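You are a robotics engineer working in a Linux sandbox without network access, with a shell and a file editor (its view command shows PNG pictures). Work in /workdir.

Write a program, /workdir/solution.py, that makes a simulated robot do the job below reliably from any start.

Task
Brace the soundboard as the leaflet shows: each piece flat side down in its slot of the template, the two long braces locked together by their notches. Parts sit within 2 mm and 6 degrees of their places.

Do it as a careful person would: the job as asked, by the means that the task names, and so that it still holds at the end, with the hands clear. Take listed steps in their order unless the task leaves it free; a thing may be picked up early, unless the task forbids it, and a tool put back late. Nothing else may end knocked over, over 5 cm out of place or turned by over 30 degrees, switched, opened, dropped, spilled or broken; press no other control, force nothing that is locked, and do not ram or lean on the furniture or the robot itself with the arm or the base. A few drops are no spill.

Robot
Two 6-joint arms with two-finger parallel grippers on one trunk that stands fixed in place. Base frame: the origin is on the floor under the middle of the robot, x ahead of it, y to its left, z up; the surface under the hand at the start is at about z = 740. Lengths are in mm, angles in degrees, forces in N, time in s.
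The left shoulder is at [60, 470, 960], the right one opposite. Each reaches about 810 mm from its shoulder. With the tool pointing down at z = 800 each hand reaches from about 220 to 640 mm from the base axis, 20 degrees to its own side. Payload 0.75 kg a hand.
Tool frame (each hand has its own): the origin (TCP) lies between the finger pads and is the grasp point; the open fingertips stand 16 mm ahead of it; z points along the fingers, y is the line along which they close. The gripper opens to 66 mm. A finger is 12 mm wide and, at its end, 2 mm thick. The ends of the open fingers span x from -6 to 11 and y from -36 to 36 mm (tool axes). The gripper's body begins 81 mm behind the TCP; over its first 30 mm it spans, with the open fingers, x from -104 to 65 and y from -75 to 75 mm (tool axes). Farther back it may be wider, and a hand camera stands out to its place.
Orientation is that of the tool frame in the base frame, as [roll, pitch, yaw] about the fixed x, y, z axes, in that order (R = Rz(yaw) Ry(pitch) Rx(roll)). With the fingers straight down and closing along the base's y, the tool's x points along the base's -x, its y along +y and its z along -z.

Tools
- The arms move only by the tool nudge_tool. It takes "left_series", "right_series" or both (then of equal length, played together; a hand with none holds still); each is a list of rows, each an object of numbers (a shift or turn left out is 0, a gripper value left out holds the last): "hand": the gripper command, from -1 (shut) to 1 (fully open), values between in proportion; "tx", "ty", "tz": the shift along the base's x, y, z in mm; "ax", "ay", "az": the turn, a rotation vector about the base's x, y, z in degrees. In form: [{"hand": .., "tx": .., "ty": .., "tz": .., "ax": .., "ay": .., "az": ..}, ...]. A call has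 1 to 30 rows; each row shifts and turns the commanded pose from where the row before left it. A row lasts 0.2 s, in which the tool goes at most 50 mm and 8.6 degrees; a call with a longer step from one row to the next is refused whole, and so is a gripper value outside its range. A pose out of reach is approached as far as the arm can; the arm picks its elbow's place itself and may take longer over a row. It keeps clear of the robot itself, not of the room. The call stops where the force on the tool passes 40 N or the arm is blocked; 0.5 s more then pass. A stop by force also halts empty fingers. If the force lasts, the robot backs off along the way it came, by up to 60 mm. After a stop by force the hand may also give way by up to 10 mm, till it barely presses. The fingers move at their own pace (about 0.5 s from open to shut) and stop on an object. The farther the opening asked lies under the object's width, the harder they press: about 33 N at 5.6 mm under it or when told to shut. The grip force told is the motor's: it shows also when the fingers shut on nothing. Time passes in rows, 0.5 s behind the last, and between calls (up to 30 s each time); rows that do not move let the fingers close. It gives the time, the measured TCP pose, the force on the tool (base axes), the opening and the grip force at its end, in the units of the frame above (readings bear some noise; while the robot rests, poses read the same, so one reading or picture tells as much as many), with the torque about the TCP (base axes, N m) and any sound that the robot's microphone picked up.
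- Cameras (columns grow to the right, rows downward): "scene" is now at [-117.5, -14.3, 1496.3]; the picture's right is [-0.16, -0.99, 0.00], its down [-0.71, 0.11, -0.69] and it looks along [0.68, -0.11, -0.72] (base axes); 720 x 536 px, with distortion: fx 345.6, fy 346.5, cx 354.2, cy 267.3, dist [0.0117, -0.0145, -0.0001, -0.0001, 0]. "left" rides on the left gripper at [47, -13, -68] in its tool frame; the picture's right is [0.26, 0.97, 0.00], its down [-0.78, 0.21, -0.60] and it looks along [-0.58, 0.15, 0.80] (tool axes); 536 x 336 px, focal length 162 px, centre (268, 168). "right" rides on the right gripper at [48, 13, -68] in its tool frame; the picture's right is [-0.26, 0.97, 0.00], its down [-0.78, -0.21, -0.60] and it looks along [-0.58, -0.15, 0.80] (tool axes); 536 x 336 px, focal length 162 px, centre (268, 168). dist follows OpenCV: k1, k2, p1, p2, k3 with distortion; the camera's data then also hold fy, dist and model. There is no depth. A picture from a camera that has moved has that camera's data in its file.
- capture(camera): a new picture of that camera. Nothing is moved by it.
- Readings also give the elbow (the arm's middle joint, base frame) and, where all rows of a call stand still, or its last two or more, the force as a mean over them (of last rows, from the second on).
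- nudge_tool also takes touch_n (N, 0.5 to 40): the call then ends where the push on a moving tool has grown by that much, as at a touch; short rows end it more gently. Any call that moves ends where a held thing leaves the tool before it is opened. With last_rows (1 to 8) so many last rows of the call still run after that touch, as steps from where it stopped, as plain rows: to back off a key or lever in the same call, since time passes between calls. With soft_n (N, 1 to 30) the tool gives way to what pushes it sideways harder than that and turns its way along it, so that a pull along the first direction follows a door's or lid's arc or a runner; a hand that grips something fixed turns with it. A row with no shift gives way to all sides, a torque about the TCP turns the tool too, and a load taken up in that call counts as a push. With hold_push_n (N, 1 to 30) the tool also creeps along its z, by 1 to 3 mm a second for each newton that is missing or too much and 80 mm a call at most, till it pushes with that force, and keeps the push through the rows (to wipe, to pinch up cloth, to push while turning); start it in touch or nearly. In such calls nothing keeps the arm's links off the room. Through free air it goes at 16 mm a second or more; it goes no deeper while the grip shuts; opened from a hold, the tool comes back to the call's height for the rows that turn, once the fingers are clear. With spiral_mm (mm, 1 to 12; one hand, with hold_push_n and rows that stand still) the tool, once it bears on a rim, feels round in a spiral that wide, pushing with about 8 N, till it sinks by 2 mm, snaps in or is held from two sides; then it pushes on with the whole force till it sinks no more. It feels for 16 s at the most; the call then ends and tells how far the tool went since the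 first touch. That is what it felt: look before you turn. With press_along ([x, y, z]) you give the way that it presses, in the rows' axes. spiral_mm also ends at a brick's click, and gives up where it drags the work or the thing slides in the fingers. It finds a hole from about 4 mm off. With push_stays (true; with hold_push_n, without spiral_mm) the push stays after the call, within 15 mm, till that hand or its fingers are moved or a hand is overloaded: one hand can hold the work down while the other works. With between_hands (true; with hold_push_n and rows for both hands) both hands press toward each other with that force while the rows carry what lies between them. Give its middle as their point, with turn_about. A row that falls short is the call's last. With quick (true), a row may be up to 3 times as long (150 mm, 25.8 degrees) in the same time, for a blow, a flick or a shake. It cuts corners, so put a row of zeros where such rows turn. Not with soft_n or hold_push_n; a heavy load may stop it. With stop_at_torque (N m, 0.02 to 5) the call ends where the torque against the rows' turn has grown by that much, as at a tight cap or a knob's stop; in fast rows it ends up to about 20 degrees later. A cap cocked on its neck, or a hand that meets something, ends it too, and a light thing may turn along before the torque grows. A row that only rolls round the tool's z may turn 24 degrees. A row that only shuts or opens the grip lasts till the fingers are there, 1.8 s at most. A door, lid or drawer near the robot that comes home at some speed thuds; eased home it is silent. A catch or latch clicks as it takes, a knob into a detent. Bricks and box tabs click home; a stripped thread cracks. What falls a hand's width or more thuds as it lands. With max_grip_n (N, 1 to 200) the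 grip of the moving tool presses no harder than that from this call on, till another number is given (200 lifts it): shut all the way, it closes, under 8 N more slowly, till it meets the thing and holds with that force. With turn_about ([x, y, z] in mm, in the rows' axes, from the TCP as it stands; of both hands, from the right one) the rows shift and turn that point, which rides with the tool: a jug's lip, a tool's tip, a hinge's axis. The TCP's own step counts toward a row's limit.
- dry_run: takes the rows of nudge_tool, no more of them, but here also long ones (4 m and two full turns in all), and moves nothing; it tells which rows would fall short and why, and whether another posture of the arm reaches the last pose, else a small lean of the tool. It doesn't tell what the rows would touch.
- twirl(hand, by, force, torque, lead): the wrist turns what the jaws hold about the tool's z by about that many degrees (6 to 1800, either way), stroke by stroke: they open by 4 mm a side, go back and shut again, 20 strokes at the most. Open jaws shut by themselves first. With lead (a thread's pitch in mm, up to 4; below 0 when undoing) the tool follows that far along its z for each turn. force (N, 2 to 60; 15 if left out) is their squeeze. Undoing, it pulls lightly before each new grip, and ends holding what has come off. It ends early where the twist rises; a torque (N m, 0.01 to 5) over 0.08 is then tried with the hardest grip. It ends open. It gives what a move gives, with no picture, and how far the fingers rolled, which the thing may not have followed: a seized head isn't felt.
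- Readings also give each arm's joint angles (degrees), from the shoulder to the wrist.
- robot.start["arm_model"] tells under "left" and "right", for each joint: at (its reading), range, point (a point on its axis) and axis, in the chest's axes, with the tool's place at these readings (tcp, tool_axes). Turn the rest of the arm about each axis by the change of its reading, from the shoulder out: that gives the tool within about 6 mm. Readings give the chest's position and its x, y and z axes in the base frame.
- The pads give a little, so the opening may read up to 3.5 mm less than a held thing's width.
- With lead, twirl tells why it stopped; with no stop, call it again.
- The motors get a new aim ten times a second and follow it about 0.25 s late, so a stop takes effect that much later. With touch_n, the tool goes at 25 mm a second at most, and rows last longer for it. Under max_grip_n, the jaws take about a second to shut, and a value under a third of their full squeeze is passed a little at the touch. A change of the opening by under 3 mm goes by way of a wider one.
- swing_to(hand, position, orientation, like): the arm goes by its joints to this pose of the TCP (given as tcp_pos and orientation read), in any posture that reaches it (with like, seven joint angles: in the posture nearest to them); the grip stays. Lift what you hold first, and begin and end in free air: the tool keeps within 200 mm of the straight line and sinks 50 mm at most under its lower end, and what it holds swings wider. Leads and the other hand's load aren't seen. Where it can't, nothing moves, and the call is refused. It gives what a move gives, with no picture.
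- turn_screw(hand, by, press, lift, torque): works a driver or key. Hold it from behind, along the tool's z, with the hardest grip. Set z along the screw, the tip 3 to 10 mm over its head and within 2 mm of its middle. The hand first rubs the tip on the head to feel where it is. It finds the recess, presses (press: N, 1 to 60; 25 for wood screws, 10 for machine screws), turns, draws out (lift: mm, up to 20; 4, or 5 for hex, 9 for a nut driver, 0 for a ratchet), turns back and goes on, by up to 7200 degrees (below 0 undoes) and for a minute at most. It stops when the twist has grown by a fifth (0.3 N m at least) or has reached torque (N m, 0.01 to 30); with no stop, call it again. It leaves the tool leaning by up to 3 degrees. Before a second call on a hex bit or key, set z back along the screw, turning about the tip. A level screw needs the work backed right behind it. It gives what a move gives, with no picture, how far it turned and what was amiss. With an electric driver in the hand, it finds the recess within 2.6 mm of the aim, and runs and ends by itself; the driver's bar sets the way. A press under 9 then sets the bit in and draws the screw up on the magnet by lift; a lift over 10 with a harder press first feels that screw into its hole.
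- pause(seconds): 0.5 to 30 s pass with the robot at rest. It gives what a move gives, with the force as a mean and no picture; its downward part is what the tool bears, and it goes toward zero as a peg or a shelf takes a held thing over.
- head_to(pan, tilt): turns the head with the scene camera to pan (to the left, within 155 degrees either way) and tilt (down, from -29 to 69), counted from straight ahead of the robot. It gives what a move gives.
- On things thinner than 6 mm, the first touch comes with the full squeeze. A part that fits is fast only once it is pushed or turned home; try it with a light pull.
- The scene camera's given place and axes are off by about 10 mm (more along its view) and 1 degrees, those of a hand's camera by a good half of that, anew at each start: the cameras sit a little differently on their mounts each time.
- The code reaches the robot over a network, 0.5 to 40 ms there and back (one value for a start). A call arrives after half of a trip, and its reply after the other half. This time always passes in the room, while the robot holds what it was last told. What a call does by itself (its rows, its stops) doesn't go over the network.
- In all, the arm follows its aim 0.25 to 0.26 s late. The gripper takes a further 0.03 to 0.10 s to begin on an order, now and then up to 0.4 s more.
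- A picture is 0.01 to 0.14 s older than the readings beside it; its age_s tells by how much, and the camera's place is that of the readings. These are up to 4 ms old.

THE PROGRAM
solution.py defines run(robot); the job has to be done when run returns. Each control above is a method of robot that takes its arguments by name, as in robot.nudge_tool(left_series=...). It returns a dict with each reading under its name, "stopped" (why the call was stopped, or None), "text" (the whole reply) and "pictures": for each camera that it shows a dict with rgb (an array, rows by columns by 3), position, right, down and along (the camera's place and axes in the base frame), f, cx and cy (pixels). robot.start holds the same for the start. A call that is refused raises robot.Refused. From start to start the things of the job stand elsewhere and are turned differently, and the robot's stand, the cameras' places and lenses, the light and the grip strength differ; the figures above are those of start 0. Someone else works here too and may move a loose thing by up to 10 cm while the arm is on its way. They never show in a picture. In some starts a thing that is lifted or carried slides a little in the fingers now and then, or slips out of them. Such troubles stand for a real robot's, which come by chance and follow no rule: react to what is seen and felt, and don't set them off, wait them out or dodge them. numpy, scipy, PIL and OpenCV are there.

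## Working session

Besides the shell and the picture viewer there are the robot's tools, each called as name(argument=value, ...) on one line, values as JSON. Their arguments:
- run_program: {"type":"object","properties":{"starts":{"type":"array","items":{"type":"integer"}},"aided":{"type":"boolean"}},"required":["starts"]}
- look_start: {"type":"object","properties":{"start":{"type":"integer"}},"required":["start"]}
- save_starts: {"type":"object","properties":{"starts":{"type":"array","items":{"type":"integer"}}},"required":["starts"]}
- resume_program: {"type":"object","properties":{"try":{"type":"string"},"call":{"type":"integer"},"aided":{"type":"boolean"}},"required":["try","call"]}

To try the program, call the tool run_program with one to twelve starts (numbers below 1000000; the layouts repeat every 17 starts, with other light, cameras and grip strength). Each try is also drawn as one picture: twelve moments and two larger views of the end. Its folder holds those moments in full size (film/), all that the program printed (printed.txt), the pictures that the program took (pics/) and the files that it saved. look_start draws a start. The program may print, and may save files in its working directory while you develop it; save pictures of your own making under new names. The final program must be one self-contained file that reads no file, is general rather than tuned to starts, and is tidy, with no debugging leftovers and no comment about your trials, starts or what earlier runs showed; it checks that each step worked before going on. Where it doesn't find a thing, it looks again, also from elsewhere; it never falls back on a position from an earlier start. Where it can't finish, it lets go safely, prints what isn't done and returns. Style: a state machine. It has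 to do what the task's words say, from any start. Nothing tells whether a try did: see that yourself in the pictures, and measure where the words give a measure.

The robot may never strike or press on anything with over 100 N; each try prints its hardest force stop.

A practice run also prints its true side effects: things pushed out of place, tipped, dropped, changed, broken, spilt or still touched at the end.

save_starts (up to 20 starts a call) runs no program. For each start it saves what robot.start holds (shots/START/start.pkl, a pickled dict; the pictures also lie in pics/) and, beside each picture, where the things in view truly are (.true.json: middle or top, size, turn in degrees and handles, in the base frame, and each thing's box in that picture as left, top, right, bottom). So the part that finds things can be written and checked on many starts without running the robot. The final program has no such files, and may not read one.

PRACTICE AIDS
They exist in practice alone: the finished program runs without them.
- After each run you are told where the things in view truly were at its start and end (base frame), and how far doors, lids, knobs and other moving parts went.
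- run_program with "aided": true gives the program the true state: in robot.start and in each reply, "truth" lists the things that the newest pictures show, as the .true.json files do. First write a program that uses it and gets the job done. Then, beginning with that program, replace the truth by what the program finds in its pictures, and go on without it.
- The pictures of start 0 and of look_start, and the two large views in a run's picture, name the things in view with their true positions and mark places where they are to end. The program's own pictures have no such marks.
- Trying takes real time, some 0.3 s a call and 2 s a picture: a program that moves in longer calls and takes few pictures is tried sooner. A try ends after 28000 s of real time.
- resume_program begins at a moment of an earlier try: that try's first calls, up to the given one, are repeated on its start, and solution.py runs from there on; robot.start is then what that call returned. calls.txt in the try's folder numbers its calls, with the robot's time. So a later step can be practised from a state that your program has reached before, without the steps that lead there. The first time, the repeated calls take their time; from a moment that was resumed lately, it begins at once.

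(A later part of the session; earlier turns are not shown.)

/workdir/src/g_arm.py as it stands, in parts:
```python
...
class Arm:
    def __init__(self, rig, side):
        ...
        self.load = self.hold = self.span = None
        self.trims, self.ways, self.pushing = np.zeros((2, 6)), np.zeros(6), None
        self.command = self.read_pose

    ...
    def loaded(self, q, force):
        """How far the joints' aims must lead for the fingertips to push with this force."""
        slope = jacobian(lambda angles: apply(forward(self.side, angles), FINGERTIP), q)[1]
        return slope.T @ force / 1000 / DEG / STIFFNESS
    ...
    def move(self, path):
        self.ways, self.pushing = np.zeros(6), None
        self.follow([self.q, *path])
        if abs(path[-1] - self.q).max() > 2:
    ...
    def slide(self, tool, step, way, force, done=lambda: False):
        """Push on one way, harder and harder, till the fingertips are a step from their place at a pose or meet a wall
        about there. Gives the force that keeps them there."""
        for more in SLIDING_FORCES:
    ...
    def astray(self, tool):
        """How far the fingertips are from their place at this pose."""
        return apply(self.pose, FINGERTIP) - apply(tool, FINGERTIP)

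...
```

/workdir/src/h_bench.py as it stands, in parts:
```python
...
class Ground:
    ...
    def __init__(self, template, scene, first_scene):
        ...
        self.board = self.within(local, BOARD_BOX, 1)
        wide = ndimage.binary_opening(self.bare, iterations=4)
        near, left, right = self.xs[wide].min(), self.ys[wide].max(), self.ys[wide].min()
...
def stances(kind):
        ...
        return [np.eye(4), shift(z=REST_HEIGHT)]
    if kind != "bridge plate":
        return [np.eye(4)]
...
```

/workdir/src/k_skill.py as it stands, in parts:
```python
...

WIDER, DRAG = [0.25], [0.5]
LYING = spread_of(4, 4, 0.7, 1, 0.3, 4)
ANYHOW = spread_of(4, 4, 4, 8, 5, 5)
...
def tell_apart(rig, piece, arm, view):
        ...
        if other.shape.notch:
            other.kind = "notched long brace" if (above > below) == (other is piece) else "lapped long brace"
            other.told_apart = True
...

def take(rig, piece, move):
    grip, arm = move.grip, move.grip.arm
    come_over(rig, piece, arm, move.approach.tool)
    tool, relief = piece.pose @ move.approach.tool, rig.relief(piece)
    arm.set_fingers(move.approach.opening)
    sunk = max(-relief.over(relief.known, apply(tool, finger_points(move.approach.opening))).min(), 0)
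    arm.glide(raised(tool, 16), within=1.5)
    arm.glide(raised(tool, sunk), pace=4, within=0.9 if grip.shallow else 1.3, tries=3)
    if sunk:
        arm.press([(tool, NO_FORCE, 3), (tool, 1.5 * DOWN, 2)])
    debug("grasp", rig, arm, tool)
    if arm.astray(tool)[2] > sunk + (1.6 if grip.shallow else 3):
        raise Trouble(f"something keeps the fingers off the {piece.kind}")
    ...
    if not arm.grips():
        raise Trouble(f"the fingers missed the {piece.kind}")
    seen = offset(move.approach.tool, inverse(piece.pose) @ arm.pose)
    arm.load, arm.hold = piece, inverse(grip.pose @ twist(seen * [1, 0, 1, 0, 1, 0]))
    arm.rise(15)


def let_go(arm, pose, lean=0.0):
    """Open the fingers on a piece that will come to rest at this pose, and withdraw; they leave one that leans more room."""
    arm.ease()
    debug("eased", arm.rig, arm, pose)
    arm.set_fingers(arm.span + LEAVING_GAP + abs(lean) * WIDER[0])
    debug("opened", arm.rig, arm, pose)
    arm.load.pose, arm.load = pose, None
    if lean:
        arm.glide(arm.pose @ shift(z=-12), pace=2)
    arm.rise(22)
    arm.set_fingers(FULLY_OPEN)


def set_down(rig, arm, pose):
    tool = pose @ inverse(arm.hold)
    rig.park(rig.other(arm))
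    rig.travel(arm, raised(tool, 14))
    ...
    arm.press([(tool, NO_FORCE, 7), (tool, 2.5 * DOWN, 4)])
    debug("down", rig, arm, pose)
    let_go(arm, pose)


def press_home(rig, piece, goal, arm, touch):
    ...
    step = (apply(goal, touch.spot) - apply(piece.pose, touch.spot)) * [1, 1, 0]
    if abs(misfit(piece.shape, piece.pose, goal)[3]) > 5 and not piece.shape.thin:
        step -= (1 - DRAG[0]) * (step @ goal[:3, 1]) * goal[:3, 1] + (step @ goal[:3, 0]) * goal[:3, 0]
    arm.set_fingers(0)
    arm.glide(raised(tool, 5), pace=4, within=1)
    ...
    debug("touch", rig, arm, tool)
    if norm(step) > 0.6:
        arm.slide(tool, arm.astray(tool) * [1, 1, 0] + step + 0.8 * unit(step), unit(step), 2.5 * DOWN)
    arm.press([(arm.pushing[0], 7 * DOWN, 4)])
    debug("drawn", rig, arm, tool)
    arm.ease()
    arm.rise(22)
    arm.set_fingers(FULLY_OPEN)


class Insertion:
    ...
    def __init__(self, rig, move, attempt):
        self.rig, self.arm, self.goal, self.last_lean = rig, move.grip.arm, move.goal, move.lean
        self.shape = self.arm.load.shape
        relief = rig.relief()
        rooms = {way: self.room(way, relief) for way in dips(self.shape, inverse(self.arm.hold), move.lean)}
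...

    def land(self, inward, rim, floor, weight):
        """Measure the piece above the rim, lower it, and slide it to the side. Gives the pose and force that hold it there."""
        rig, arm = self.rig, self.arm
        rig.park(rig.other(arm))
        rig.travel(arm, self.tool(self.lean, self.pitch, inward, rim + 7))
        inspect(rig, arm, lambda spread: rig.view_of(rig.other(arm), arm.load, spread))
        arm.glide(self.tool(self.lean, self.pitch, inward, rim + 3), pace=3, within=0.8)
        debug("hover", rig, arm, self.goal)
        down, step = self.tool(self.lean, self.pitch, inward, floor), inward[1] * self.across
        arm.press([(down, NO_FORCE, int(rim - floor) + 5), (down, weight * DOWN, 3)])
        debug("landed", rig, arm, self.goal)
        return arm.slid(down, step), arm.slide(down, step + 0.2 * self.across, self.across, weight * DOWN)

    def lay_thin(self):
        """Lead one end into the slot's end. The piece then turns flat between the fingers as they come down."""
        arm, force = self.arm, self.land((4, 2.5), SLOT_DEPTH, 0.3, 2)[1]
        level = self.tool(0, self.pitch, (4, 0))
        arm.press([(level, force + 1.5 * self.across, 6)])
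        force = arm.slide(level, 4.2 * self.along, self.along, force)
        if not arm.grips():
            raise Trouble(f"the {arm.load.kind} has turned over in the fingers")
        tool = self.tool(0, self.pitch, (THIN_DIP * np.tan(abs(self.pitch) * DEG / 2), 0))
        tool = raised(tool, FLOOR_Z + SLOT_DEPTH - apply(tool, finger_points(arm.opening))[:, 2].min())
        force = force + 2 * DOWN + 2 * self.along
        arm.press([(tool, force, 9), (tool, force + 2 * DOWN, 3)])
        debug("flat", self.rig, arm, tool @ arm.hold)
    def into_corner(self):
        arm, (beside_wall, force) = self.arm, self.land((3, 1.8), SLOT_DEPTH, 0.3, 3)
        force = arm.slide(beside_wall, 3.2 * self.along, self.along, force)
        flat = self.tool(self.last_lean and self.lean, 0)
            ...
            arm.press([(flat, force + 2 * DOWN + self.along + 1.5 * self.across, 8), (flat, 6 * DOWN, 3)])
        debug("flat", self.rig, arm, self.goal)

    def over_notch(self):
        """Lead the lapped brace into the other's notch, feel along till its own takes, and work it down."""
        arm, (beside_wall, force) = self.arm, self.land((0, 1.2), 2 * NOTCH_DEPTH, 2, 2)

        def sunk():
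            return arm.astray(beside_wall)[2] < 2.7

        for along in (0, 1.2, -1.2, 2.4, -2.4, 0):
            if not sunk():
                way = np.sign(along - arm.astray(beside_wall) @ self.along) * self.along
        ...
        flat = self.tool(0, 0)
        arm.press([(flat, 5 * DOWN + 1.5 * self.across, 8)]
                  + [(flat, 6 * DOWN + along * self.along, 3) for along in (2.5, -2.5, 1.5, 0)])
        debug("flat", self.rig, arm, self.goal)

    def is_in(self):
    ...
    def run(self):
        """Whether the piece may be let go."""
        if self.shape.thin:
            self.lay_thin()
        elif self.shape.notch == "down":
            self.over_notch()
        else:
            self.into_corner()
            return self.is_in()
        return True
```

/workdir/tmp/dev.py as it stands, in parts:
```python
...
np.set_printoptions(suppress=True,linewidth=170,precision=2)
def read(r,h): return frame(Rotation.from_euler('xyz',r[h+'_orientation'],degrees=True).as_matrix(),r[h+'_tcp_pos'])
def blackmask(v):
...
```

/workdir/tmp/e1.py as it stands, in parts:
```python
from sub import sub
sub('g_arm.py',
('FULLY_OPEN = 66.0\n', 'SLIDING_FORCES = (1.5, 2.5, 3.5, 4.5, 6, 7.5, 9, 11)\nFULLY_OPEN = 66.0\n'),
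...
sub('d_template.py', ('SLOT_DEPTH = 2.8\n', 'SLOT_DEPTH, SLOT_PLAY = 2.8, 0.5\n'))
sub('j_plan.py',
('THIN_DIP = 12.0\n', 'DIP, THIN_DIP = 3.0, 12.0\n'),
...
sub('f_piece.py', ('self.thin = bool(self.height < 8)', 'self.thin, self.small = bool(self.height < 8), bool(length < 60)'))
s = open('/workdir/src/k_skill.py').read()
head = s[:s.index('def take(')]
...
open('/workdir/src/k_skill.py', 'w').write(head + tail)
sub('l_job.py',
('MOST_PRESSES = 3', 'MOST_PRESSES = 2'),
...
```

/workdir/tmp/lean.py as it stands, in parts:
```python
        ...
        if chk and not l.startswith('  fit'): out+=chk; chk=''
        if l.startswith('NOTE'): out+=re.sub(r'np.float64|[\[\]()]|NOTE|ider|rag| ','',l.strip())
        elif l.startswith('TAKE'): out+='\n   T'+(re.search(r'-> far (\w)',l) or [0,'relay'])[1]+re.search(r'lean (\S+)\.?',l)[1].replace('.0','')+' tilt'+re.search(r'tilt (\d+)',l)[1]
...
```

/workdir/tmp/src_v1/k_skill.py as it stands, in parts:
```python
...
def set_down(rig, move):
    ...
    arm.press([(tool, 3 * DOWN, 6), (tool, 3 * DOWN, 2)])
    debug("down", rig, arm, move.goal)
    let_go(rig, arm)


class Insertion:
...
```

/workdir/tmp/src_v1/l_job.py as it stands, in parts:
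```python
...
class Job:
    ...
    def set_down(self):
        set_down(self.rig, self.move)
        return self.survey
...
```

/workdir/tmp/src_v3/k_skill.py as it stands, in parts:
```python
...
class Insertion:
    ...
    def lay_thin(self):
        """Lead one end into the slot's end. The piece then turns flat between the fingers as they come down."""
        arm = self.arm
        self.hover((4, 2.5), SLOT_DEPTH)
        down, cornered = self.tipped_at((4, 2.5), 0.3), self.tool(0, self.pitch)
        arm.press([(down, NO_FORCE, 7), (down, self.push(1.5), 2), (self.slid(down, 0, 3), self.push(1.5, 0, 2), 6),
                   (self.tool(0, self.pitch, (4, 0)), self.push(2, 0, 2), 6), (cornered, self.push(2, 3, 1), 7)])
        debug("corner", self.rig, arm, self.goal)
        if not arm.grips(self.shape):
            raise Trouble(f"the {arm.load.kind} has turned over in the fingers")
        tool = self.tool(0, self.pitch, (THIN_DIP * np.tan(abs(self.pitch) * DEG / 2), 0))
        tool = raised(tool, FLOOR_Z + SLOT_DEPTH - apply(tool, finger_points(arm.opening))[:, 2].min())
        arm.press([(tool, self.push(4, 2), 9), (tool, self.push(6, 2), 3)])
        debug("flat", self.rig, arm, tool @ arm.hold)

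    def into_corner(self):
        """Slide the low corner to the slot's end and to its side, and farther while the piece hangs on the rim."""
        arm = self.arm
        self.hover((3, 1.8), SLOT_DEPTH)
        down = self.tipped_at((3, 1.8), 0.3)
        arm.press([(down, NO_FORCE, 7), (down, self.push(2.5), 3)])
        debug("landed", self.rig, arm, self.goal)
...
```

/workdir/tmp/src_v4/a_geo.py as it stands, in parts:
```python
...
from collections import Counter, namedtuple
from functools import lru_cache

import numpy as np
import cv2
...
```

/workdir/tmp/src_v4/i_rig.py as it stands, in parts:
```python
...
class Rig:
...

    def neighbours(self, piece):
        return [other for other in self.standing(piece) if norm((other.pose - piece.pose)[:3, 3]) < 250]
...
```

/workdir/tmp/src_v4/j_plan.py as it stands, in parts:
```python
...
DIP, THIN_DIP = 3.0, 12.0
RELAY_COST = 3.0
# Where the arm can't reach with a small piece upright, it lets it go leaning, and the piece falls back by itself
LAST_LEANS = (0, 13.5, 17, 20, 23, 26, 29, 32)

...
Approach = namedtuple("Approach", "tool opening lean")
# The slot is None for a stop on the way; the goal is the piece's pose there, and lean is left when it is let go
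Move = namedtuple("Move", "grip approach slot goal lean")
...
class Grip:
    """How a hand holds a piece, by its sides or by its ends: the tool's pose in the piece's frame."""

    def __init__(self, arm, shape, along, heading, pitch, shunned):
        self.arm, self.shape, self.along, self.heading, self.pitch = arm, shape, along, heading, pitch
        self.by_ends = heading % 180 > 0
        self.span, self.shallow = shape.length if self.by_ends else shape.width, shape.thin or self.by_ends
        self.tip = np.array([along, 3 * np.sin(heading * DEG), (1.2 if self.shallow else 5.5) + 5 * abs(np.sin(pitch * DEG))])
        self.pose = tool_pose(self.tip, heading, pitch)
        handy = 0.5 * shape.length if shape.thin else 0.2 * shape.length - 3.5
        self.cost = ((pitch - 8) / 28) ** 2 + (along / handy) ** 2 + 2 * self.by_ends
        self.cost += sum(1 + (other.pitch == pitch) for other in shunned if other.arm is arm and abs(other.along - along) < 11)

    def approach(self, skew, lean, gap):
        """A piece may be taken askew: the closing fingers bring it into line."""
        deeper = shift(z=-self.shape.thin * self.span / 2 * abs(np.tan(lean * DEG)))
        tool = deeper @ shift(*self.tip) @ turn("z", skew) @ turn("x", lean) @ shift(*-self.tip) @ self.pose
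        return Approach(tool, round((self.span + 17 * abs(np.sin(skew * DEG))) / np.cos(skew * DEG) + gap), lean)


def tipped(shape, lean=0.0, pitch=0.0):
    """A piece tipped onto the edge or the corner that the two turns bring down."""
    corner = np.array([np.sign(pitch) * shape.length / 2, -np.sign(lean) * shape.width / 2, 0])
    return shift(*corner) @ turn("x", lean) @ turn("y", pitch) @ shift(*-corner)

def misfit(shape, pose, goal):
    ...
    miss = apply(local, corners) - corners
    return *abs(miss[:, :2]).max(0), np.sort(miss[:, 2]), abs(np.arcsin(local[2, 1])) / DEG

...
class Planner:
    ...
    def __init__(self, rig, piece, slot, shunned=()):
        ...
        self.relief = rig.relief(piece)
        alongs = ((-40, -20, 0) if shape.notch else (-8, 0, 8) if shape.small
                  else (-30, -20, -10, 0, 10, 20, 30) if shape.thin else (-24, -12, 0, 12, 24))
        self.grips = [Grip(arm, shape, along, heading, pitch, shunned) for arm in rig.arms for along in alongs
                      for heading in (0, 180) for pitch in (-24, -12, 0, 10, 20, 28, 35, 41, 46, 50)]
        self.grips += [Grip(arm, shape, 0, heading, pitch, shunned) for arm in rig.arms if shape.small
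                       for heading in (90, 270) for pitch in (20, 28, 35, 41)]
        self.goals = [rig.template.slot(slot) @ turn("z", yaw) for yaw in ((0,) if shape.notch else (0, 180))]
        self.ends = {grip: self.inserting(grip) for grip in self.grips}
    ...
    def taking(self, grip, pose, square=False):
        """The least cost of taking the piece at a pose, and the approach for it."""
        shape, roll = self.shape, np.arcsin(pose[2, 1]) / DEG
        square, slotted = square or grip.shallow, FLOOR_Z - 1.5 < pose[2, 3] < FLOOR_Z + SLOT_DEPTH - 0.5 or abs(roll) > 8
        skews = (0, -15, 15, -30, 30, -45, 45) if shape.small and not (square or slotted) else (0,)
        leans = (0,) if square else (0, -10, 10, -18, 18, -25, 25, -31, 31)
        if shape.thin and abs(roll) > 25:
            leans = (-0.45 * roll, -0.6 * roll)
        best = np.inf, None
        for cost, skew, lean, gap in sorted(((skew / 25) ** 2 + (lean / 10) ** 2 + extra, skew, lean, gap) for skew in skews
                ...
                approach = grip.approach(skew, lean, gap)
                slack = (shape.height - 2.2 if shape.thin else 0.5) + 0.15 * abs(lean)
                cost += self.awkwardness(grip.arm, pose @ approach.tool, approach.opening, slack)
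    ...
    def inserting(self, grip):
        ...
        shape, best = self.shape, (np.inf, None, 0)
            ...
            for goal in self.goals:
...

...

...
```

```bash
cd /workdir/tmp && cat > e5.py <<'E'
from sub import sub
sub('g_arm.py',
('''        self.trims, self.ways, self.pushing = np.zeros((2, 6)), np.zeros(6), None
''','''        self.trims, self.ways = np.zeros((2, 6)), np.zeros(6)
        self.pushing, self.contact = None, FINGERTIP
'''),
('''        """How far the joints' aims must lead for the fingertips to push with this force."""
        slope = jacobian(lambda angles: apply(forward(self.side, angles), FINGERTIP), q)[1]''',
'''        """How far the joints' aims must lead for the point of contact to push with this force."""
        slope = jacobian(lambda angles: apply(forward(self.side, angles), self.contact), q)[1]'''),
('''        self.ways, self.pushing = np.zeros(6), None
        self.follow([self.q, *path])''','''        self.ways, self.pushing, self.contact = np.zeros(6), None, FINGERTIP
        self.follow([self.q, *path])'''),
('''till the fingertips are a step from their place at a pose or meet a wall
        about there. Gives the force that keeps them there."""''','''till the point of contact is a step from its place at a pose or meets a
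        wall about there. Gives the force that keeps it there."""'''),
('''        """How far the fingertips are from their place at this pose."""
        return apply(self.pose, FINGERTIP) - apply(tool, FINGERTIP)''','''        """How far the point of contact is from its place at this pose."""
        return apply(self.pose, self.contact) - apply(tool, self.contact)'''),
)
sub('j_plan.py',
('''# The slot is None for a stop on the way; the goal is the piece's pose there, and lean is left when it is let go''',
 '''# The slot is None for a stop on the way; the goal is the piece's pose there, and it is let go with that lean'''),
('''    """How a hand holds a piece, by its sides or by its ends: the tool's pose in the piece's frame."""

    def __init__(self, arm, shape, along, heading, pitch, shunned):
        self.arm, self.shape, self.along, self.heading, self.pitch = arm, shape, along, heading, pitch
        self.by_ends = heading % 180 > 0
        self.span, self.shallow = shape.length if self.by_ends else shape.width, shape.thin or self.by_ends
        self.tip = np.array([along, 3 * np.sin(heading * DEG), (1.2 if self.shallow else 5.5) + 5 * abs(np.sin(pitch * DEG))])
        self.pose = tool_pose(self.tip, heading, pitch)
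        handy = 0.5 * shape.length if shape.thin else 0.2 * shape.length - 3.5
        self.cost = ((pitch - 8) / 28) ** 2 + (along / handy) ** 2 + 2 * self.by_ends
        self.cost += sum(1 + (other.pitch == pitch) for other in shunned if other.arm is arm and abs(other.along - along) < 11)
''','''    """How a hand holds a piece, by its sides or by its ends: the tool's pose in the piece's frame.
    A low grip reaches down to the piece's foot; only a thin piece can be put in its slot from one."""

    def __init__(self, arm, shape, along, heading, pitch, low=False):
        self.arm, self.shape, self.along, self.heading, self.pitch = arm, shape, along, heading, pitch
        by_ends, self.low, self.last_lean = heading % 180 > 0, low or shape.thin, 0
        self.span, self.inserts = shape.length if by_ends else shape.width, not low
        self.may_skew = shape.small and not by_ends and (low or pitch < 30)
        self.tip = np.array([along, 3 * np.sin(heading * DEG), (1.2 if self.low else 5.5) + 5 * abs(np.sin(pitch * DEG))])
        self.pose = tool_pose(self.tip, heading, pitch)
        handy = 0.5 * shape.length if shape.thin or low else 0.2 * shape.length - 3.5
        self.cost = ((pitch - 8) / 28) ** 2 + (along / handy) ** 2 + low + by_ends

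    def leans(self, roll):
        """The leans against a piece with this roll that the fingers may come with."""
        if self.shape.thin and abs(roll) > 25:
            return -0.45 * roll, -0.6 * roll
        return (0,) if self.low else (0, -10, 10, -18, 18, -25, 25, -31, 31)
'''),
('''def tipped(shape''','''class EdgeGrip(Grip):
    """A thin piece that leans steeply is held by its faces at the upper edge, and later left to fall flat."""

    def __init__(self, arm, shape, along, heading, pitch, side):
        super().__init__(arm, shape, along, heading, pitch, True)
        self.span, self.last_lean = shape.height, 55 * side
        self.tip = np.array([along, side * (shape.width / 2 - 7), shape.height / 2])
        self.pose = shift(*self.tip) @ turn("x", -90 * side) @ tool_pose((0, 0, 0), heading, pitch)

    def leans(self, roll):
        return np.sign(roll) * np.array([0, 10, 18])


def grips_for(arm, shape, roll):
    alongs = ((-40, -20, 0) if shape.notch else (-8, 0, 8) if shape.small
              else (-30, -20, -10, 0, 10, 20, 30) if shape.thin else (-24, -12, 0, 12, 24))
    grips = [Grip(arm, shape, *way) for way in product(alongs, (0, 180), PITCHES)]
    if shape.small:
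        grips += [Grip(arm, shape, *way, True) for way in product((-16, -8, 0, 8, 16), (0, 180), PITCHES[5:])]
        grips += [Grip(arm, shape, 0, *way, True) for way in product((90, 270), PITCHES[4:8])]
    if shape.thin and abs(roll) > 36:
        grips += [EdgeGrip(arm, shape, *way, np.sign(roll)) for way in product(alongs, (0, 180), PITCHES[:6])]
    return grips


def roll_of(pose):
    return np.arcsin(pose[2, 1]) / DEG


def tipped(shape'''),
('''abs(np.arcsin(local[2, 1])) / DEG''','abs(roll_of(local))'),
('''RELAY_COST = 3.0
''','''RELAY_COST = 3.0
PITCHES = (-24, -12, 0, 10, 20, 28, 35, 41, 46, 50)
'''),
('''        alongs = ((-40, -20, 0) if shape.notch else (-8, 0, 8) if shape.small
                  else (-30, -20, -10, 0, 10, 20, 30) if shape.thin else (-24, -12, 0, 12, 24))
        self.grips = [Grip(arm, shape, along, heading, pitch, shunned) for arm in rig.arms for along in alongs
                      for heading in (0, 180) for pitch in (-24, -12, 0, 10, 20, 28, 35, 41, 46, 50)]
        self.grips += [Grip(arm, shape, 0, heading, pitch, shunned) for arm in rig.arms if shape.small
                       for heading in (90, 270) for pitch in (20, 28, 35, 41)]
''','''        self.grips = [grip for arm in rig.arms for grip in grips_for(arm, shape, roll_of(piece.pose))]
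        for grip, failed in product(self.grips, shunned):
            if failed.arm is grip.arm and abs(failed.along - grip.along) < 11:
                grip.cost += 1 + (failed.pitch == grip.pitch)
'''),
('''        shape, roll = self.shape, np.arcsin(pose[2, 1]) / DEG
        square, slotted = square or grip.shallow, FLOOR_Z - 1.5 < pose[2, 3] < FLOOR_Z + SLOT_DEPTH - 0.5 or abs(roll) > 8
        skews = (0, -15, 15, -30, 30, -45, 45) if shape.small and not (square or slotted) else (0,)
        leans = (0,) if square else (0, -10, 10, -18, 18, -25, 25, -31, 31)
        if shape.thin and abs(roll) > 25:
            leans = (-0.45 * roll, -0.6 * roll)
        best''','''        shape, roll = self.shape, roll_of(pose)
        slotted = FLOOR_Z - 1.5 < pose[2, 3] < FLOOR_Z + SLOT_DEPTH - 0.5 or abs(roll) > 8
        skews = (0, -15, 15, -30, 30, -45, 45) if grip.may_skew and not (square or slotted) else (0,)
        leans = (0,) if square else grip.leans(roll)
        best'''),
('''(shape.height - 2.2 if shape.thin else 0.5) + 0.15 * abs(lean)''','''(shape.height - 2.2 if shape.thin else 0.5 + 0.1 * abs(roll)) + 0.15 * abs(lean)'''),
('''        for lean in () if grip.by_ends else np.outer''','''        for lean in () if not grip.inserts else np.outer'''),
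('''                cost += RELAY_COST + rest + self.awkwardness(grip.arm, place @ grip.pose, grip.span + LEAVING_GAP)
                yield cost, Move(grip, approach, None, place, 0)

    def best(self):
        """The cost and the move, or None for it."""
        takes, moves = [], [(np.inf, None)]
        for grip in self.grips:
            cost, approach = self.taking(grip, self.piece.pose)
            if cost < np.inf:
                cost += grip.cost
                takes.append((cost, grip, approach))
                if not (self.shape.thin and approach.lean):
                    moves.append((cost + self.ends[grip][0], Move(grip, approach, self.slot, *self.ends[grip][1:])))
''','''                tool = place @ tipped(self.shape, grip.last_lean) @ grip.pose
                cost += RELAY_COST + rest + self.awkwardness(grip.arm, tool, grip.span + LEAVING_GAP)
                yield cost, Move(grip, approach, None, place, grip.last_lean)

    def takes(self):
        """The ways to take the piece where it is: cost, grip and approach."""
        ways = [(grip, *self.taking(grip, self.piece.pose)) for grip in self.grips]
        return [(cost + grip.cost, grip, approach) for grip, cost, approach in ways if cost < np.inf]

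    def best(self):
        """The cost and the move, or None for it."""
        takes, moves = self.takes(), [(np.inf, None)]
        moves += [(cost + self.ends[grip][0], Move(grip, approach, self.slot, *self.ends[grip][1:]))
                  for cost, grip, approach in takes if not (self.shape.thin and approach.lean)]
'''),
('''        if along > 6 or across > 4.5 or heights[0] > 4 or roll > 40:
''','''        if along > 6 or across > 4.5 or heights[0] > (1.5 if shape.thin else 4) or roll > 29:
'''),
('''    def aside(self, move):
        """The move that sets the piece down from the grip in which it is held, or None."""
        return min([(np.inf, None), *self.stops([(0, move.grip, move.approach)])], key=first)[1]
''','''    def aside(self, move=None):
        """The move that sets the piece down, from the grip of the move that is under way if there is one; or None."""
        takes = [(0, move.grip, move.approach)] if move else self.takes()
        return min([(np.inf, None), *self.stops(takes)], key=first)[1]

    def steadying(self, arm):
        """A grip near an end of the piece, and the approach, clear of the other hand and its way down; or None."""
        other, ways = self.rig.other(arm).solid(), [(np.inf, None)]
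        for way in product((-135, -120, -105, -90, 105, 120, 135), (0, 180), PITCHES):
            grip = Grip(arm, self.shape, *way, True)
            approach = grip.approach(0, 0, TAKING_GAP)
            tool = self.piece.pose @ approach.tool
            cost = grip.cost + self.awkwardness(arm, tool, approach.opening, SLOT_DEPTH)
            if cost < np.inf:
                apart = min(other.query(apply(raised(tool, height), arm.points()))[0].min() for height in (0, 15, 30))
                if apart > HANDS_APART - 4:
                    ways.append((cost + 80 / apart + 20 / self.shape.top(grip.along), (grip, approach)))
        return min(ways, key=first)[1]
'''),
)
sub('a_geo.py',('from functools import lru_cache\n','from functools import lru_cache\nfrom itertools import product\n'))
sub('k_skill.py',
('WIDER, DRAG = [0.25], [0.5]\n',''),
('''def take(rig, piece, move):
    grip, arm = move.grip, move.grip.arm
    come_over(rig, piece, arm, move.approach.tool)
    tool, relief = piece.pose @ move.approach.tool, rig.relief(piece)
    arm.set_fingers(move.approach.opening)
    sunk = max(-relief.over(relief.known, apply(tool, finger_points(move.approach.opening))).min(), 0)
    arm.glide(raised(tool, 16), within=1.5)
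    arm.glide(raised(tool, sunk), pace=4, within=0.9 if grip.shallow else 1.3, tries=3)
''','''def close_on(rig, piece, grip, approach):
    """Lower the fingers from over a piece, and shut them on it."""
    arm, tool, relief = grip.arm, piece.pose @ approach.tool, rig.relief(piece)
    arm.set_fingers(approach.opening)
    sunk = max(-relief.over(relief.known, apply(tool, finger_points(approach.opening))).min(), 0)
    arm.glide(tool @ shift(z=-16) if grip.last_lean else raised(tool, 16), within=1.5)
    arm.glide(raised(tool, sunk), pace=4, within=0.9 if grip.low else 1.3, tries=3)
'''),
('(1.6 if grip.shallow else 3)','(1.6 if grip.low else 3)'),
('''        raise Trouble(f"the fingers missed the {piece.kind}")
''','''        raise Trouble(f"the fingers missed the {piece.kind}")


def take(rig, piece, move):
    grip, arm = move.grip, move.grip.arm
    come_over(rig, piece, arm, move.approach.tool)
    close_on(rig, piece, grip, move.approach)
'''),
('''def let_go(arm, pose, lean=0.0):
    """Open the fingers on a piece that will come to rest at this pose, and withdraw; they leave one that leans more room."""
    arm.ease()
    debug("eased", arm.rig, arm, pose)
    arm.set_fingers(arm.span + LEAVING_GAP + abs(lean) * WIDER[0])
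    debug("opened", arm.rig, arm, pose)
    arm.load.pose, arm.load = pose, None
    if lean:
        arm.glide(arm.pose @ shift(z=-12), pace=2)
    arm.rise(22)
    arm.set_fingers(FULLY_OPEN)


def set_down(rig, arm, pose):
    tool = pose @ inverse(arm.hold)
''','''def steady(rig, piece, arm):
    """Hold a piece upright in its slot while the other hand works on it; whether there was room for that."""
    way = Planner(rig, piece, piece.slot).steadying(arm)
    path = way and rig.route(arm, raised(piece.pose @ way[1].tool, 30), rig.relief())
    if path:
        arm.move(path)
        arm.adopt(rig.look(arm))
        close_on(rig, piece, *way)
    return bool(path)


def withdraw(arm):
    arm.rise(22)
    arm.set_fingers(FULLY_OPEN)


def let_go(arm, pose=None, lean=0.0):
    """Open the fingers on a piece that will come to rest at this pose, and withdraw; from one that leans, along the fingers."""
    arm.set_fingers(arm.span + LEAVING_GAP)
    if arm.load:
        debug("opened", arm.rig, arm, pose)
        arm.load.pose, arm.load = pose, None
    if lean:
        arm.glide(arm.pose @ shift(z=-12), pace=2)
    withdraw(arm)


def set_down(rig, move):
    arm = move.grip.arm
    tool = move.goal @ tipped(arm.load.shape, move.lean) @ inverse(arm.hold)
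'''),
('''    debug("down", rig, arm, pose)
    let_go(arm, pose)
''','''    debug("down", rig, arm, move.goal)
    arm.ease()
    let_go(arm, move.goal, move.lean)
'''),
('''    if abs(misfit(piece.shape, piece.pose, goal)[3]) > 5 and not piece.shape.thin:
        step -= (1 - DRAG[0]) * (step @ goal[:3, 1]) * goal[:3, 1] + (step @ goal[:3, 0]) * goal[:3, 0]
''','''    if misfit(piece.shape, piece.pose, goal)[3] > 10:
        step = 0.65 * (step @ goal[:3, 1]) * goal[:3, 1]
'''),
('''    if norm(step) > 0.6:
        arm.slide(tool, arm.astray(tool) * [1, 1, 0] + step + 0.8 * unit(step), unit(step), 2.5 * DOWN)
    arm.press([(arm.pushing[0], 7 * DOWN, 4)])
    debug("drawn", rig, arm, tool)
    arm.ease()
    arm.rise(22)
    arm.set_fingers(FULLY_OPEN)
''','''    force = 2.5 * DOWN
    if norm(step) > 0.6:
        force = arm.slide(tool, arm.astray(tool) * [1, 1, 0] + step + 0.8 * unit(step), unit(step), force)
    arm.press([(arm.pushing[0], force + 4.5 * DOWN, 4)])
    debug("drawn", rig, arm, tool)
    arm.ease()
    withdraw(arm)
'''),
('''        self.shape = self.arm.load.shape
''','''        self.shape, self.attempt, self.steadied = self.arm.load.shape, attempt, False
'''),
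('''    def land(self, inward, rim, floor, weight):
        """Measure the piece above the rim, lower it, and slide it to the side. Gives the pose and force that hold it there."""
        rig, arm = self.rig, self.arm
        rig.park(rig.other(arm))
        rig.travel(arm, self.tool(self.lean, self.pitch, inward, rim + 7))
        inspect(rig, arm, lambda spread: rig.view_of(rig.other(arm), arm.load, spread))
        arm.glide(self.tool(self.lean, self.pitch, inward, rim + 3), pace=3, within=0.8)
        debug("hover", rig, arm, self.goal)
        down, step = self.tool(self.lean, self.pitch, inward, floor), inward[1] * self.across
        arm.press([(down, NO_FORCE, int(rim - floor) + 5), (down, weight * DOWN, 3)])
        debug("landed", rig, arm, self.goal)
        return arm.slid(down, step), arm.slide(down, step + 0.2 * self.across, self.across, weight * DOWN)

    def lay_thin(self):
        """Lead one end into the slot's end. The piece then turns flat between the fingers as they come down."""
        arm, force = self.arm, self.land((4, 2.5), SLOT_DEPTH, 0.3, 2)[1]
        level = self.tool(0, self.pitch, (4, 0))
        arm.press([(level, force + 1.5 * self.across, 6)])
        force = arm.slide(level, 4.2 * self.along, self.along, force)
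        if not arm.grips():
            raise Trouble(f"the {arm.load.kind} has turned over in the fingers")
''','''    def hover(self, inward, rim):
        """Bring the piece over the rim, and measure it there."""
        rig, arm = self.rig, self.arm
        rig.park(rig.other(arm))
        rig.travel(arm, self.tool(self.lean, self.pitch, inward, rim + 7))
        inspect(rig, arm, lambda spread: rig.view_of(rig.other(arm), arm.load, spread))

    def land(self, inward, rim, floor, weights):
        """Lower the piece with the least weight that gets it down, and slide it to the side.
        Gives the pose and the force that hold it there."""
        arm = self.arm
        arm.glide(self.tool(self.lean, self.pitch, inward, rim + 3), pace=3, within=0.8)
        debug("hover", self.rig, arm, self.goal)
        if self.shape.thin:
            arm.contact = apply(arm.hold, low_corner(self.shape, self.lean, self.pitch))
        down, step = self.tool(self.lean, self.pitch, inward, floor), inward[1] * self.across
        stations = [(down, NO_FORCE, int(rim - floor) + 5)]
        for weight in weights:
            arm.press(stations + [(down, weight * DOWN, 3)])
            debug("landed", self.rig, arm, self.goal)
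            stations = []
            if arm.astray(down)[2] < 0.5:
                break
        return arm.slid(down, step), arm.slide(down, step + 0.2 * self.across, self.across, weight * DOWN)

    def lay_thin(self):
        """Lead one end into the slot's end. The piece then turns flat between the fingers as they come down."""
        self.hover((3.5, 2.2), SLOT_DEPTH)
        arm, force = self.arm, self.land((3.5, 2.2), SLOT_DEPTH, 0.3, (0.5, 1.2, 2))[1]
        level = self.tool(0, self.pitch, (3.5, 0))
        arm.press([(level, force + 1.5 * self.across, 6)])
        force = arm.slide(level, 3.7 * self.along, self.along, force)
        if not arm.grips():
            raise Trouble(f"the {arm.load.kind} has turned over in the fingers")
        arm.contact = FINGERTIP
'''),
('''        force = force + 2 * DOWN + 2 * self.along
''','''        force = force * [1, 1, 0] + 4 * DOWN + 2 * self.along
'''),
('''        arm, (beside_wall, force) = self.arm, self.land((3, 1.8), SLOT_DEPTH, 0.3, 3)
''','''        self.hover((3, 1.8), SLOT_DEPTH)
        arm, (beside_wall, force) = self.arm, self.land((3, 1.8), SLOT_DEPTH, 0.3, [3])
'''),
('''        debug("flat", self.rig, arm, self.goal)

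    def over_notch(self):
        """Lead the lapped brace into the other's notch, feel along till its own takes, and work it down."""
        arm, (beside_wall, force) = self.arm, self.land((0, 1.2), 2 * NOTCH_DEPTH, 2, 2)
''','''        debug("flat", self.rig, arm, self.goal)
        if not self.is_in():
            raise Trouble(f"the {arm.load.kind} didn't go in")

    def over_notch(self):
        """Lead the lapped brace into the other's notch, feel along till its own takes, and work it down."""
        rig, arm = self.rig, self.arm
        self.hover((0, 1.2), 2 * NOTCH_DEPTH)
        self.steadied = self.attempt < 2 and steady(rig, rig.long_brace("up"), rig.other(arm))
        beside_wall, force = self.land((0, 1.2), 2 * NOTCH_DEPTH, 2, [2])
'''),
('''        arm.press([(flat, 5 * DOWN + 1.5 * self.across, 8)]
                  + [(flat, 6 * DOWN + along * self.along, 3) for along in (2.5, -2.5, 1.5, 0)])
        debug("flat", self.rig, arm, self.goal)
''','''        ways = (-0.6 * self.across, self.along, 0.6 * self.across, -self.along)
        arm.press([(flat, 5 * DOWN + 1.5 * self.across, 8)]
                  + [(arm.slid(flat, way), 4 * DOWN + (5 if self.steadied else 3) * way, 4) for way in ways] + [(flat, 6 * DOWN, 3)])
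        debug("flat", rig, arm, self.goal)
'''),
('''        """Whether the piece may be let go."""
        if self.shape.thin:
            self.lay_thin()
        elif self.shape.notch == "down":
            self.over_notch()
        else:
            self.into_corner()
            return self.is_in()
        return True
''','''        arm = self.arm
        if self.shape.thin:
            self.lay_thin()
        elif self.shape.notch == "down":
            self.over_notch()
        else:
            self.into_corner()
        # A piece that leans can only fall upright from close by the wall
        if self.last_lean:
            arm.slide(self.tool(self.lean, 0), 0.2 * self.across, self.across, 1.5 * DOWN)
        else:
            arm.ease()
        let_go(arm, self.goal, self.last_lean)
        if self.steadied:
            let_go(self.rig.other(arm))
'''),
)
sub('j_plan.py',
('''def tipped(shape, lean=0.0, pitch=0.0):
    """A piece tipped onto the edge or the corner that the two turns bring down."""
    corner = np.array([np.sign(pitch) * shape.length / 2, -np.sign(lean) * shape.width / 2, 0])
''','''def low_corner(shape, lean, pitch):
    return np.array([np.sign(pitch) * shape.length / 2, -np.sign(lean) * shape.width / 2, 0])


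def tipped(shape, lean=0.0, pitch=0.0):
    """A piece tipped onto the edge or the corner that the two turns bring down."""
    corner = low_corner(shape, lean, pitch)
'''))
sub('i_rig.py',
('''    def neighbours(self''','''    def long_brace(self, notch):
        return next((piece for piece in self.pieces if piece.shape.notch == notch), None)

    def neighbours(self'''))
sub('l_job.py',
('MOST_EFFORT = 16','MOST_EFFORT = 24'),
('''MOST_MENDS = 4
''','''MOST_MENDS = 4
GLANCES = ((0, 50), (-25, 45), (25, 45), (0, 35))
'''),
('''        if not rig.look_over_bench():
            raise''','''        if not rig.look_over_bench():
            pan, tilt = GLANCES[self.effort % len(GLANCES)]
            rig.call("head_to", pan=pan, tilt=tilt)
            raise'''),
('''    # The states
''','''    def pinned(self):
        """Whether the piece is the notched brace, with the lapped one lying across it."""
        lapped = self.rig.long_brace("down")
        return (self.piece.shape.notch == "up" and lapped is not None
                and norm(apply(self.piece.pose - lapped.pose, (NOTCH_AT, 0, 0))) < 20)

    def stays(self, piece, views):
        """Whether a piece still lies well in its slot; if not, it is the next to be seen to."""
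        slot, piece.slot = piece.slot, None
        others, self.piece = self.piece, piece
        if seated(self.rig, piece, piece.pose, views, 5.5):
            piece.slot, self.piece = slot, others
            return True
        print(f"Setback: the {piece.kind} has left its slot")
        self.mends, self.presses = self.mends + 1, 0
        return False

    # The states
'''),
('''        if self.effort > MOST_EFFORT:
            return self.finish
        planner''','''        if self.effort > MOST_EFFORT or self.mends > MOST_MENDS:
            return self.finish
        planner'''),
('''        if not self.move:
            self.forget''','''        if self.pinned():
            self.piece = self.rig.long_brace("down")
            self.piece.slot, self.move = None, Planner(self.rig, self.piece, self.piece.kind).aside()
        if not self.move:
            self.forget'''),
('''        set_down(self.rig, self.move.grip.arm, self.move.goal)''','''        set_down(self.rig, self.move)'''),
('''        if not Insertion(self.rig, self.move, self.attempts - 1).run():
            raise Trouble(f"the {self.piece.kind} didn't go in")
        let_go(self.move.grip.arm, self.move.goal, self.move.lean)
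''','''        Insertion(self.rig, self.move, self.attempts - 1).run()
'''),
('''        if not seated(rig, piece, self.goal, [rig.look(arm) for arm in rig.arms], 5.5 if self.presses else 3.5):
            print(f"Setback: the {piece.kind} isn't seated")
            return self.plan
''','''        views = [rig.look(arm) for arm in rig.arms]
        if not seated(rig, piece, self.goal, views, 5.5 if self.presses else 3.5):
            print(f"Setback: the {piece.kind} isn't seated")
            if piece.shape.thin and not self.presses:
                self.shunned.append(self.move.grip)
            if piece.shape.notch == "down":
                self.stays(rig.long_brace("up"), piece.views)
            return self.plan
'''),
('''        for self.piece in [piece for slot in SLOTS for piece in rig.pieces if piece.slot == slot]:
            piece, slot = self.piece, self.piece.slot
            piece.slot = None
            if not seated(rig, piece, piece.pose, views, 5.5):
                print(f"Setback: the {piece.kind} has left its slot")
                self.mends += 1
                return self.plan if self.mends <= MOST_MENDS else self.finish
            piece.slot = slot
''','''        if not all(self.stays(piece, views) for slot in SLOTS for piece in rig.pieces if piece.slot == slot):
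            return self.plan
'''),
('''        for arm in rig.arms:
            if arm.load and not arm.grips():''','''        for arm in sorted(rig.arms, key=lambda arm: not arm.load):
            if arm.load and not arm.grips():'''),
('''            if not arm.load and arm.opening < 5:
                arm.set_fingers(8)
''','''            if not arm.load and arm.reading("grasp_force") > 5:
                arm.set_fingers(arm.opening + 7)
'''),
)
E
python e5.py && bash build.sh && cat t18.py
```

```text
from dev import *
TP=pickle.load(open('TP.pkl','rb'))
class R: pass
for s in (list(map(int,sys.argv[1:])) or range(17)):
    r=R(); r.start=st=pickle.load(open(f'../shots/{s}/start.pkl','rb')); rig=Rig(r)
    pic=st['pictures']['scene']; v=View('scene',pic,given_pose(pic),None); rig.template=T=Template.search(v)
    v.hidden=shadow(v,rig.arms[0].parts()+rig.arms[1].parts())
    rig.ground=G=Ground(T,v,v); G.bare|=(G.xs<T.pose[0,3]-168)|(G.ys>T.pose[1,3]+262)
    tr=json.load(open(f'../shots/{s}/pics/000_scene.true.json'))['things']
    rig.pieces=[Piece(t['name'],flat_pose(*t['centre'][:2],t['centre'][2]-t['size'][2]/2,t['yaw'])) for t in tr if t['name'] in SHAPES]
    for p in rig.pieces: p.pose[2,3]=max(p.pose[2,3],740)
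    print('start',s,T.pose[:2,3].round(),'front',round(G.xs[G.bench].min()-T.pose[0,3]))
    for name,(kind,*_) in SLOTS.items():
        out=[]; t0=time.time()
        for leg in range(3):
            ps=[p for p in rig.pieces if p.kind==kind and not p.slot]
            if not ps: break
            p=ps[0] if leg==0 else p
            cost,m=Planner(rig,p,name).best()
            if not m:
                pl=Planner(rig,p,name); out.append('NONE at %s yaw %.0f; takes %d ends %d rests %d reach %s'%(p.pose[:3,3].round(),yaw_of(p.pose),sum(pl.taking(g,p.pose)[0]<np.inf for g in pl.grips),sum(e[0]<np.inf for e in pl.ends.values()),len(list(pl.resting_places())),
                   [round(max(g.arm.solve(p.pose@g.pose)[1] for g in pl.grips if g.arm is a),1) for a in rig.arms])+' bench y %s'%[G.ys[G.bench].min(),G.ys[G.bench].max()]); p.slot=name; p.pose=T.slot(name); break
            g=m.grip; sk=offset(g.pose,m.approach.tool)[3:]
            out.append('%s a%d h%d p%d sk%d%s c%.1f'%(g.arm.side[0],g.along,g.heading,g.pitch,norm(sk),(' lean%d'%m.lean if m.lean else '') if m.slot else ' ->'+str((inverse(T.pose)@m.goal)[:2,3].round()),cost))
            p.pose=m.goal
            if m.slot: p.slot=name; break
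        if out and ((len(out)>1 and 'lapped' not in name) or 'NONE' in out[0] or 'lean' in out[0] or 'sk0' not in out[0]): print('   %-24s'%name,' | '.join(out),'%.1fs'%(time.time()-t0))
```

```bash
cd /workdir/tmp && cat dev.py | head -20; cat > t33.py <<'E'
from dev import *
class R: pass
def put(rig,arm,pose,opening):
    q=arm.solve(pose)[0]; s=arm.side; rig.reading=dict(rig.reading)
    rig.reading[s+'_tcp_pos']=pose[:3,3]; rig.reading[s+'_orientation']=Rotation.from_matrix(pose[:3,:3]).as_euler('xyz',True); rig.reading[s+'_joint angles']=np.insert(q,2,0); rig.reading[s+'_opening']=opening
for s in (list(map(int,sys.argv[1:])) or range(17)):
    r=R(); r.start=st=pickle.load(open(f'../shots/{s}/start.pkl','rb')); rig=Rig(r)
    pic=st['pictures']['scene']; v=View('scene',pic,given_pose(pic),None); rig.template=T=Template.search(v)
    v.hidden=shadow(v,rig.arms[0].parts()+rig.arms[1].parts())
    rig.ground=G=Ground(T,v,v); G.bare|=(G.xs<T.pose[0,3]-168)|(G.ys>T.pose[1,3]+262)
    n=Piece('notched long brace',T.slot('notched long brace')); n.slot=n.kind
    pl=Piece('bridge plate',T.slot('bridge plate')); pl.slot=pl.kind
    lap=Piece('lapped long brace',flat_pose(T.pose[0,3]-190,T.pose[1,3],740,-90)); rig.pieces=[n,pl,lap]
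    c,m=Planner(rig,lap,lap.kind).best(); arm=m.grip.arm; arm.load,arm.hold,arm.span=lap,inverse(m.grip.pose),8
    free=rig.other(arm); put(rig,free,PARKED[free.side],66); put(rig,arm,m.goal@m.grip.pose,7)
    ins=Insertion(rig,m,0); put(rig,arm,ins.tool(ins.lean,0,(0,1.2),23),7)
    t0=time.time(); way=Planner(rig,n,n.slot).steadying(free)
    out='none'
    if way:
        g=way[0]; tool=n.pose@way[1].tool
        out='%s a%d h%d p%d apart %.0f route %s'%(g.arm.side,g.along,g.heading,g.pitch,min(arm.solid().query(apply(raised(tool,h),free.points()))[0].min() for h in (0,15,30)),bool(rig.route(free,raised(tool,30),rig.relief())))
    print(s,T.pose[:2,3].round(),arm.side,m.grip.along,m.grip.pitch,ins.lean,'|',out,'%.1fs'%(time.time()-t0))
E
python t33.py
```

```text
import glob,pickle,sys,time,json
exec(''.join(open(f).read() for f in sorted(glob.glob('/workdir/src/*.py'))))
np.set_printoptions(suppress=True,linewidth=170,precision=2)
def read(r,h): return frame(Rotation.from_euler('xyz',r[h+'_orientation'],degrees=True).as_matrix(),r[h+'_tcp_pos'])
def blackmask(v):
    g=blurred(v.raw,1); m=((g.max(2)<48)&(g[...,0]<1.2*g[...,1]+1)&(g[...,1]<1.2*g[...,0]+1)).astype(np.uint8)
    m=cv2.morphologyEx(m,cv2.MORPH_OPEN,np.ones((5,5))); return cv2.dilate(m,np.ones((5,5))).astype(np.float32)
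0 [ 505. -125.] right 0 10 8.0 | left a-135 h0 p35 apart 34 route True 0.4s
1 [ 450. -166.] right 0 0 8.0 | left a-135 h0 p35 apart 34 route True 0.3s
2 [ 485. -112.] right 0 10 8.0 | left a-135 h180 p-24 apart 31 route True 0.3s
3 [ 503. -101.] right 0 10 8.0 | left a-135 h180 p-24 apart 31 route True 0.4s
4 [ 502. -137.] right 0 10 8.0 | left a-135 h0 p35 apart 34 route True 0.3s
5 [ 511. -131.] right 0 10 8.0 | left a-135 h0 p35 apart 34 route True 0.3s
6 [554. -21.] right 0 35 8.0 | none 0.2s
7 [ 456. -124.] right 0 0 8.0 | left a-135 h180 p-24 apart 31 route True 0.4s
8 [537. -23.] right 0 28 8.0 | none 0.2s
9 [503. -72.] right 0 10 8.0 | left a-135 h180 p-24 apart 31 route True 0.3s
10 [ 501. -119.] right 0 10 8.0 | left a-135 h180 p-24 apart 31 route True 0.4s
11 [ 533. -120.] right 0 10 8.0 | left a-135 h0 p35 apart 34 route True 0.3s
12 [556.  -2.] right 0 35 8.0 | none 0.2s
13 [ 507. -122.] right 0 10 8.0 | left a-135 h0 p35 apart 34 route True 0.3s
14 [563. -72.] right 0 28 8.0 | none 0.2s
15 [548. -63.] right 0 20 8.0 | none 0.2s
16 [ 498. -132.] right 0 10 8.0 | left a-135 h0 p35 apart 34 route True 0.3s
```

```bash
cd /workdir/tmp && cat >> t33.py <<'E'
    if not way:
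        P=Planner(rig,n,n.slot); other=arm.solid(); rows=[]
        for w in product((-140,-135,-120,-105,120,135),(0,180),(-35,)+PITCHES):
            g=Grip(free,n.shape,*w,True); ap=g.approach(0,0,TAKING_GAP); tool=n.pose@ap.tool
            rows.append((round(min(other.query(apply(raised(tool,h),free.points()))[0].min() for h in (0,15,30))),w,round(free.solve(tool)[1]),round(P.awkwardness(free,tool,21,SLOT_DEPTH),1)))
        print('   ',[x for x in sorted(rows,reverse=True) if x[2]>0][:6])
E
python t33.py 6 8 12 14 15
```

```text
6 [554. -21.] right 0 35 8.0 | none 0.2sTraceback (most recent call last):
  File "/workdir/tmp/t33.py", line 27, in <module>
    rows.append((round(min(other.query(apply(raised(tool,h),free.points()))[0].min() for h in (0,15,30))),w,round(free.solve(tool)[1]),round(P.awkwardness(free,tool,21,SLOT_DEPTH),1)))
                                                                                                            ~~~~~^^^^^^^^^^^^^^^^^^^^^
OverflowError: cannot convert float infinity to integer
```

```bash
cd /workdir/tmp && sed -i 's/round(free.solve(tool)\[1\])/round(max(-99,free.solve(tool)[1]))/' t33.py && python t33.py 6 8 12 14 15 | sed 's/np.float64//g'
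```

```text
6 [554. -21.] right 0 35 8.0 | none 0.2s
    [(23, (-140, 0, 28), 4, (2.1)), (18, (-135, 0, 28), 4, (1.9)), (7, (-135, 0, 20), 18, (0.9)), (7, (-140, 0, 20), 17, (0.9)), (6, (-120, 0, 20), 20, (0.9)), (5, (-105, 0, 20), 23, (0.9))]
8 [537. -23.] right 0 28 8.0 | none 0.2s
    [(21, (-140, 0, 28), 2, (3.1)), (17, (-135, 0, 28), 3, (2.6)), (5, (-105, 0, 20), 21, (0.9)), (5, (-120, 0, 20), 19, (0.9)), (5, (-140, 0, 0), 46, (1.6)), (4, (-135, 0, 10), 33, (1.0))]
12 [556.  -2.] right 0 35 8.0 | none 0.2s
    [(23, (-140, 0, 28), 2, (3.3)), (18, (-135, 0, 28), 3, (2.6)), (7, (-135, 0, 20), 16, (1.0)), (7, (-140, 0, 20), 15, (1.0)), (6, (-120, 0, 20), 18, (0.9)), (5, (-105, 0, 20), 21, (0.9))]
14 [563. -72.] right 0 28 8.0 | none 0.2s
    [(21, (-140, 0, 28), 10, (1.1)), (19, (-120, 0, 35), 1, (5.5)), (17, (-135, 0, 28), 11, (1.1)), (5, (-105, 0, 20), 30, (0.8)), (5, (-120, 0, 20), 27, (0.8)), (5, (-140, 0, 0), 21, (1.7))]
15 [548. -63.] right 0 20 8.0 | none 0.2s
    [(21, (-140, 0, 28), 8, (1.2)), (16, (-135, 0, 28), 8, (1.2)), (6, (-105, 0, 35), 1, (5.5)), (5, (-105, 0, 20), 27, (0.8)), (5, (-120, 0, 20), 25, (0.8)), (5, (-135, 0, 10), 39, (1.0))]
```

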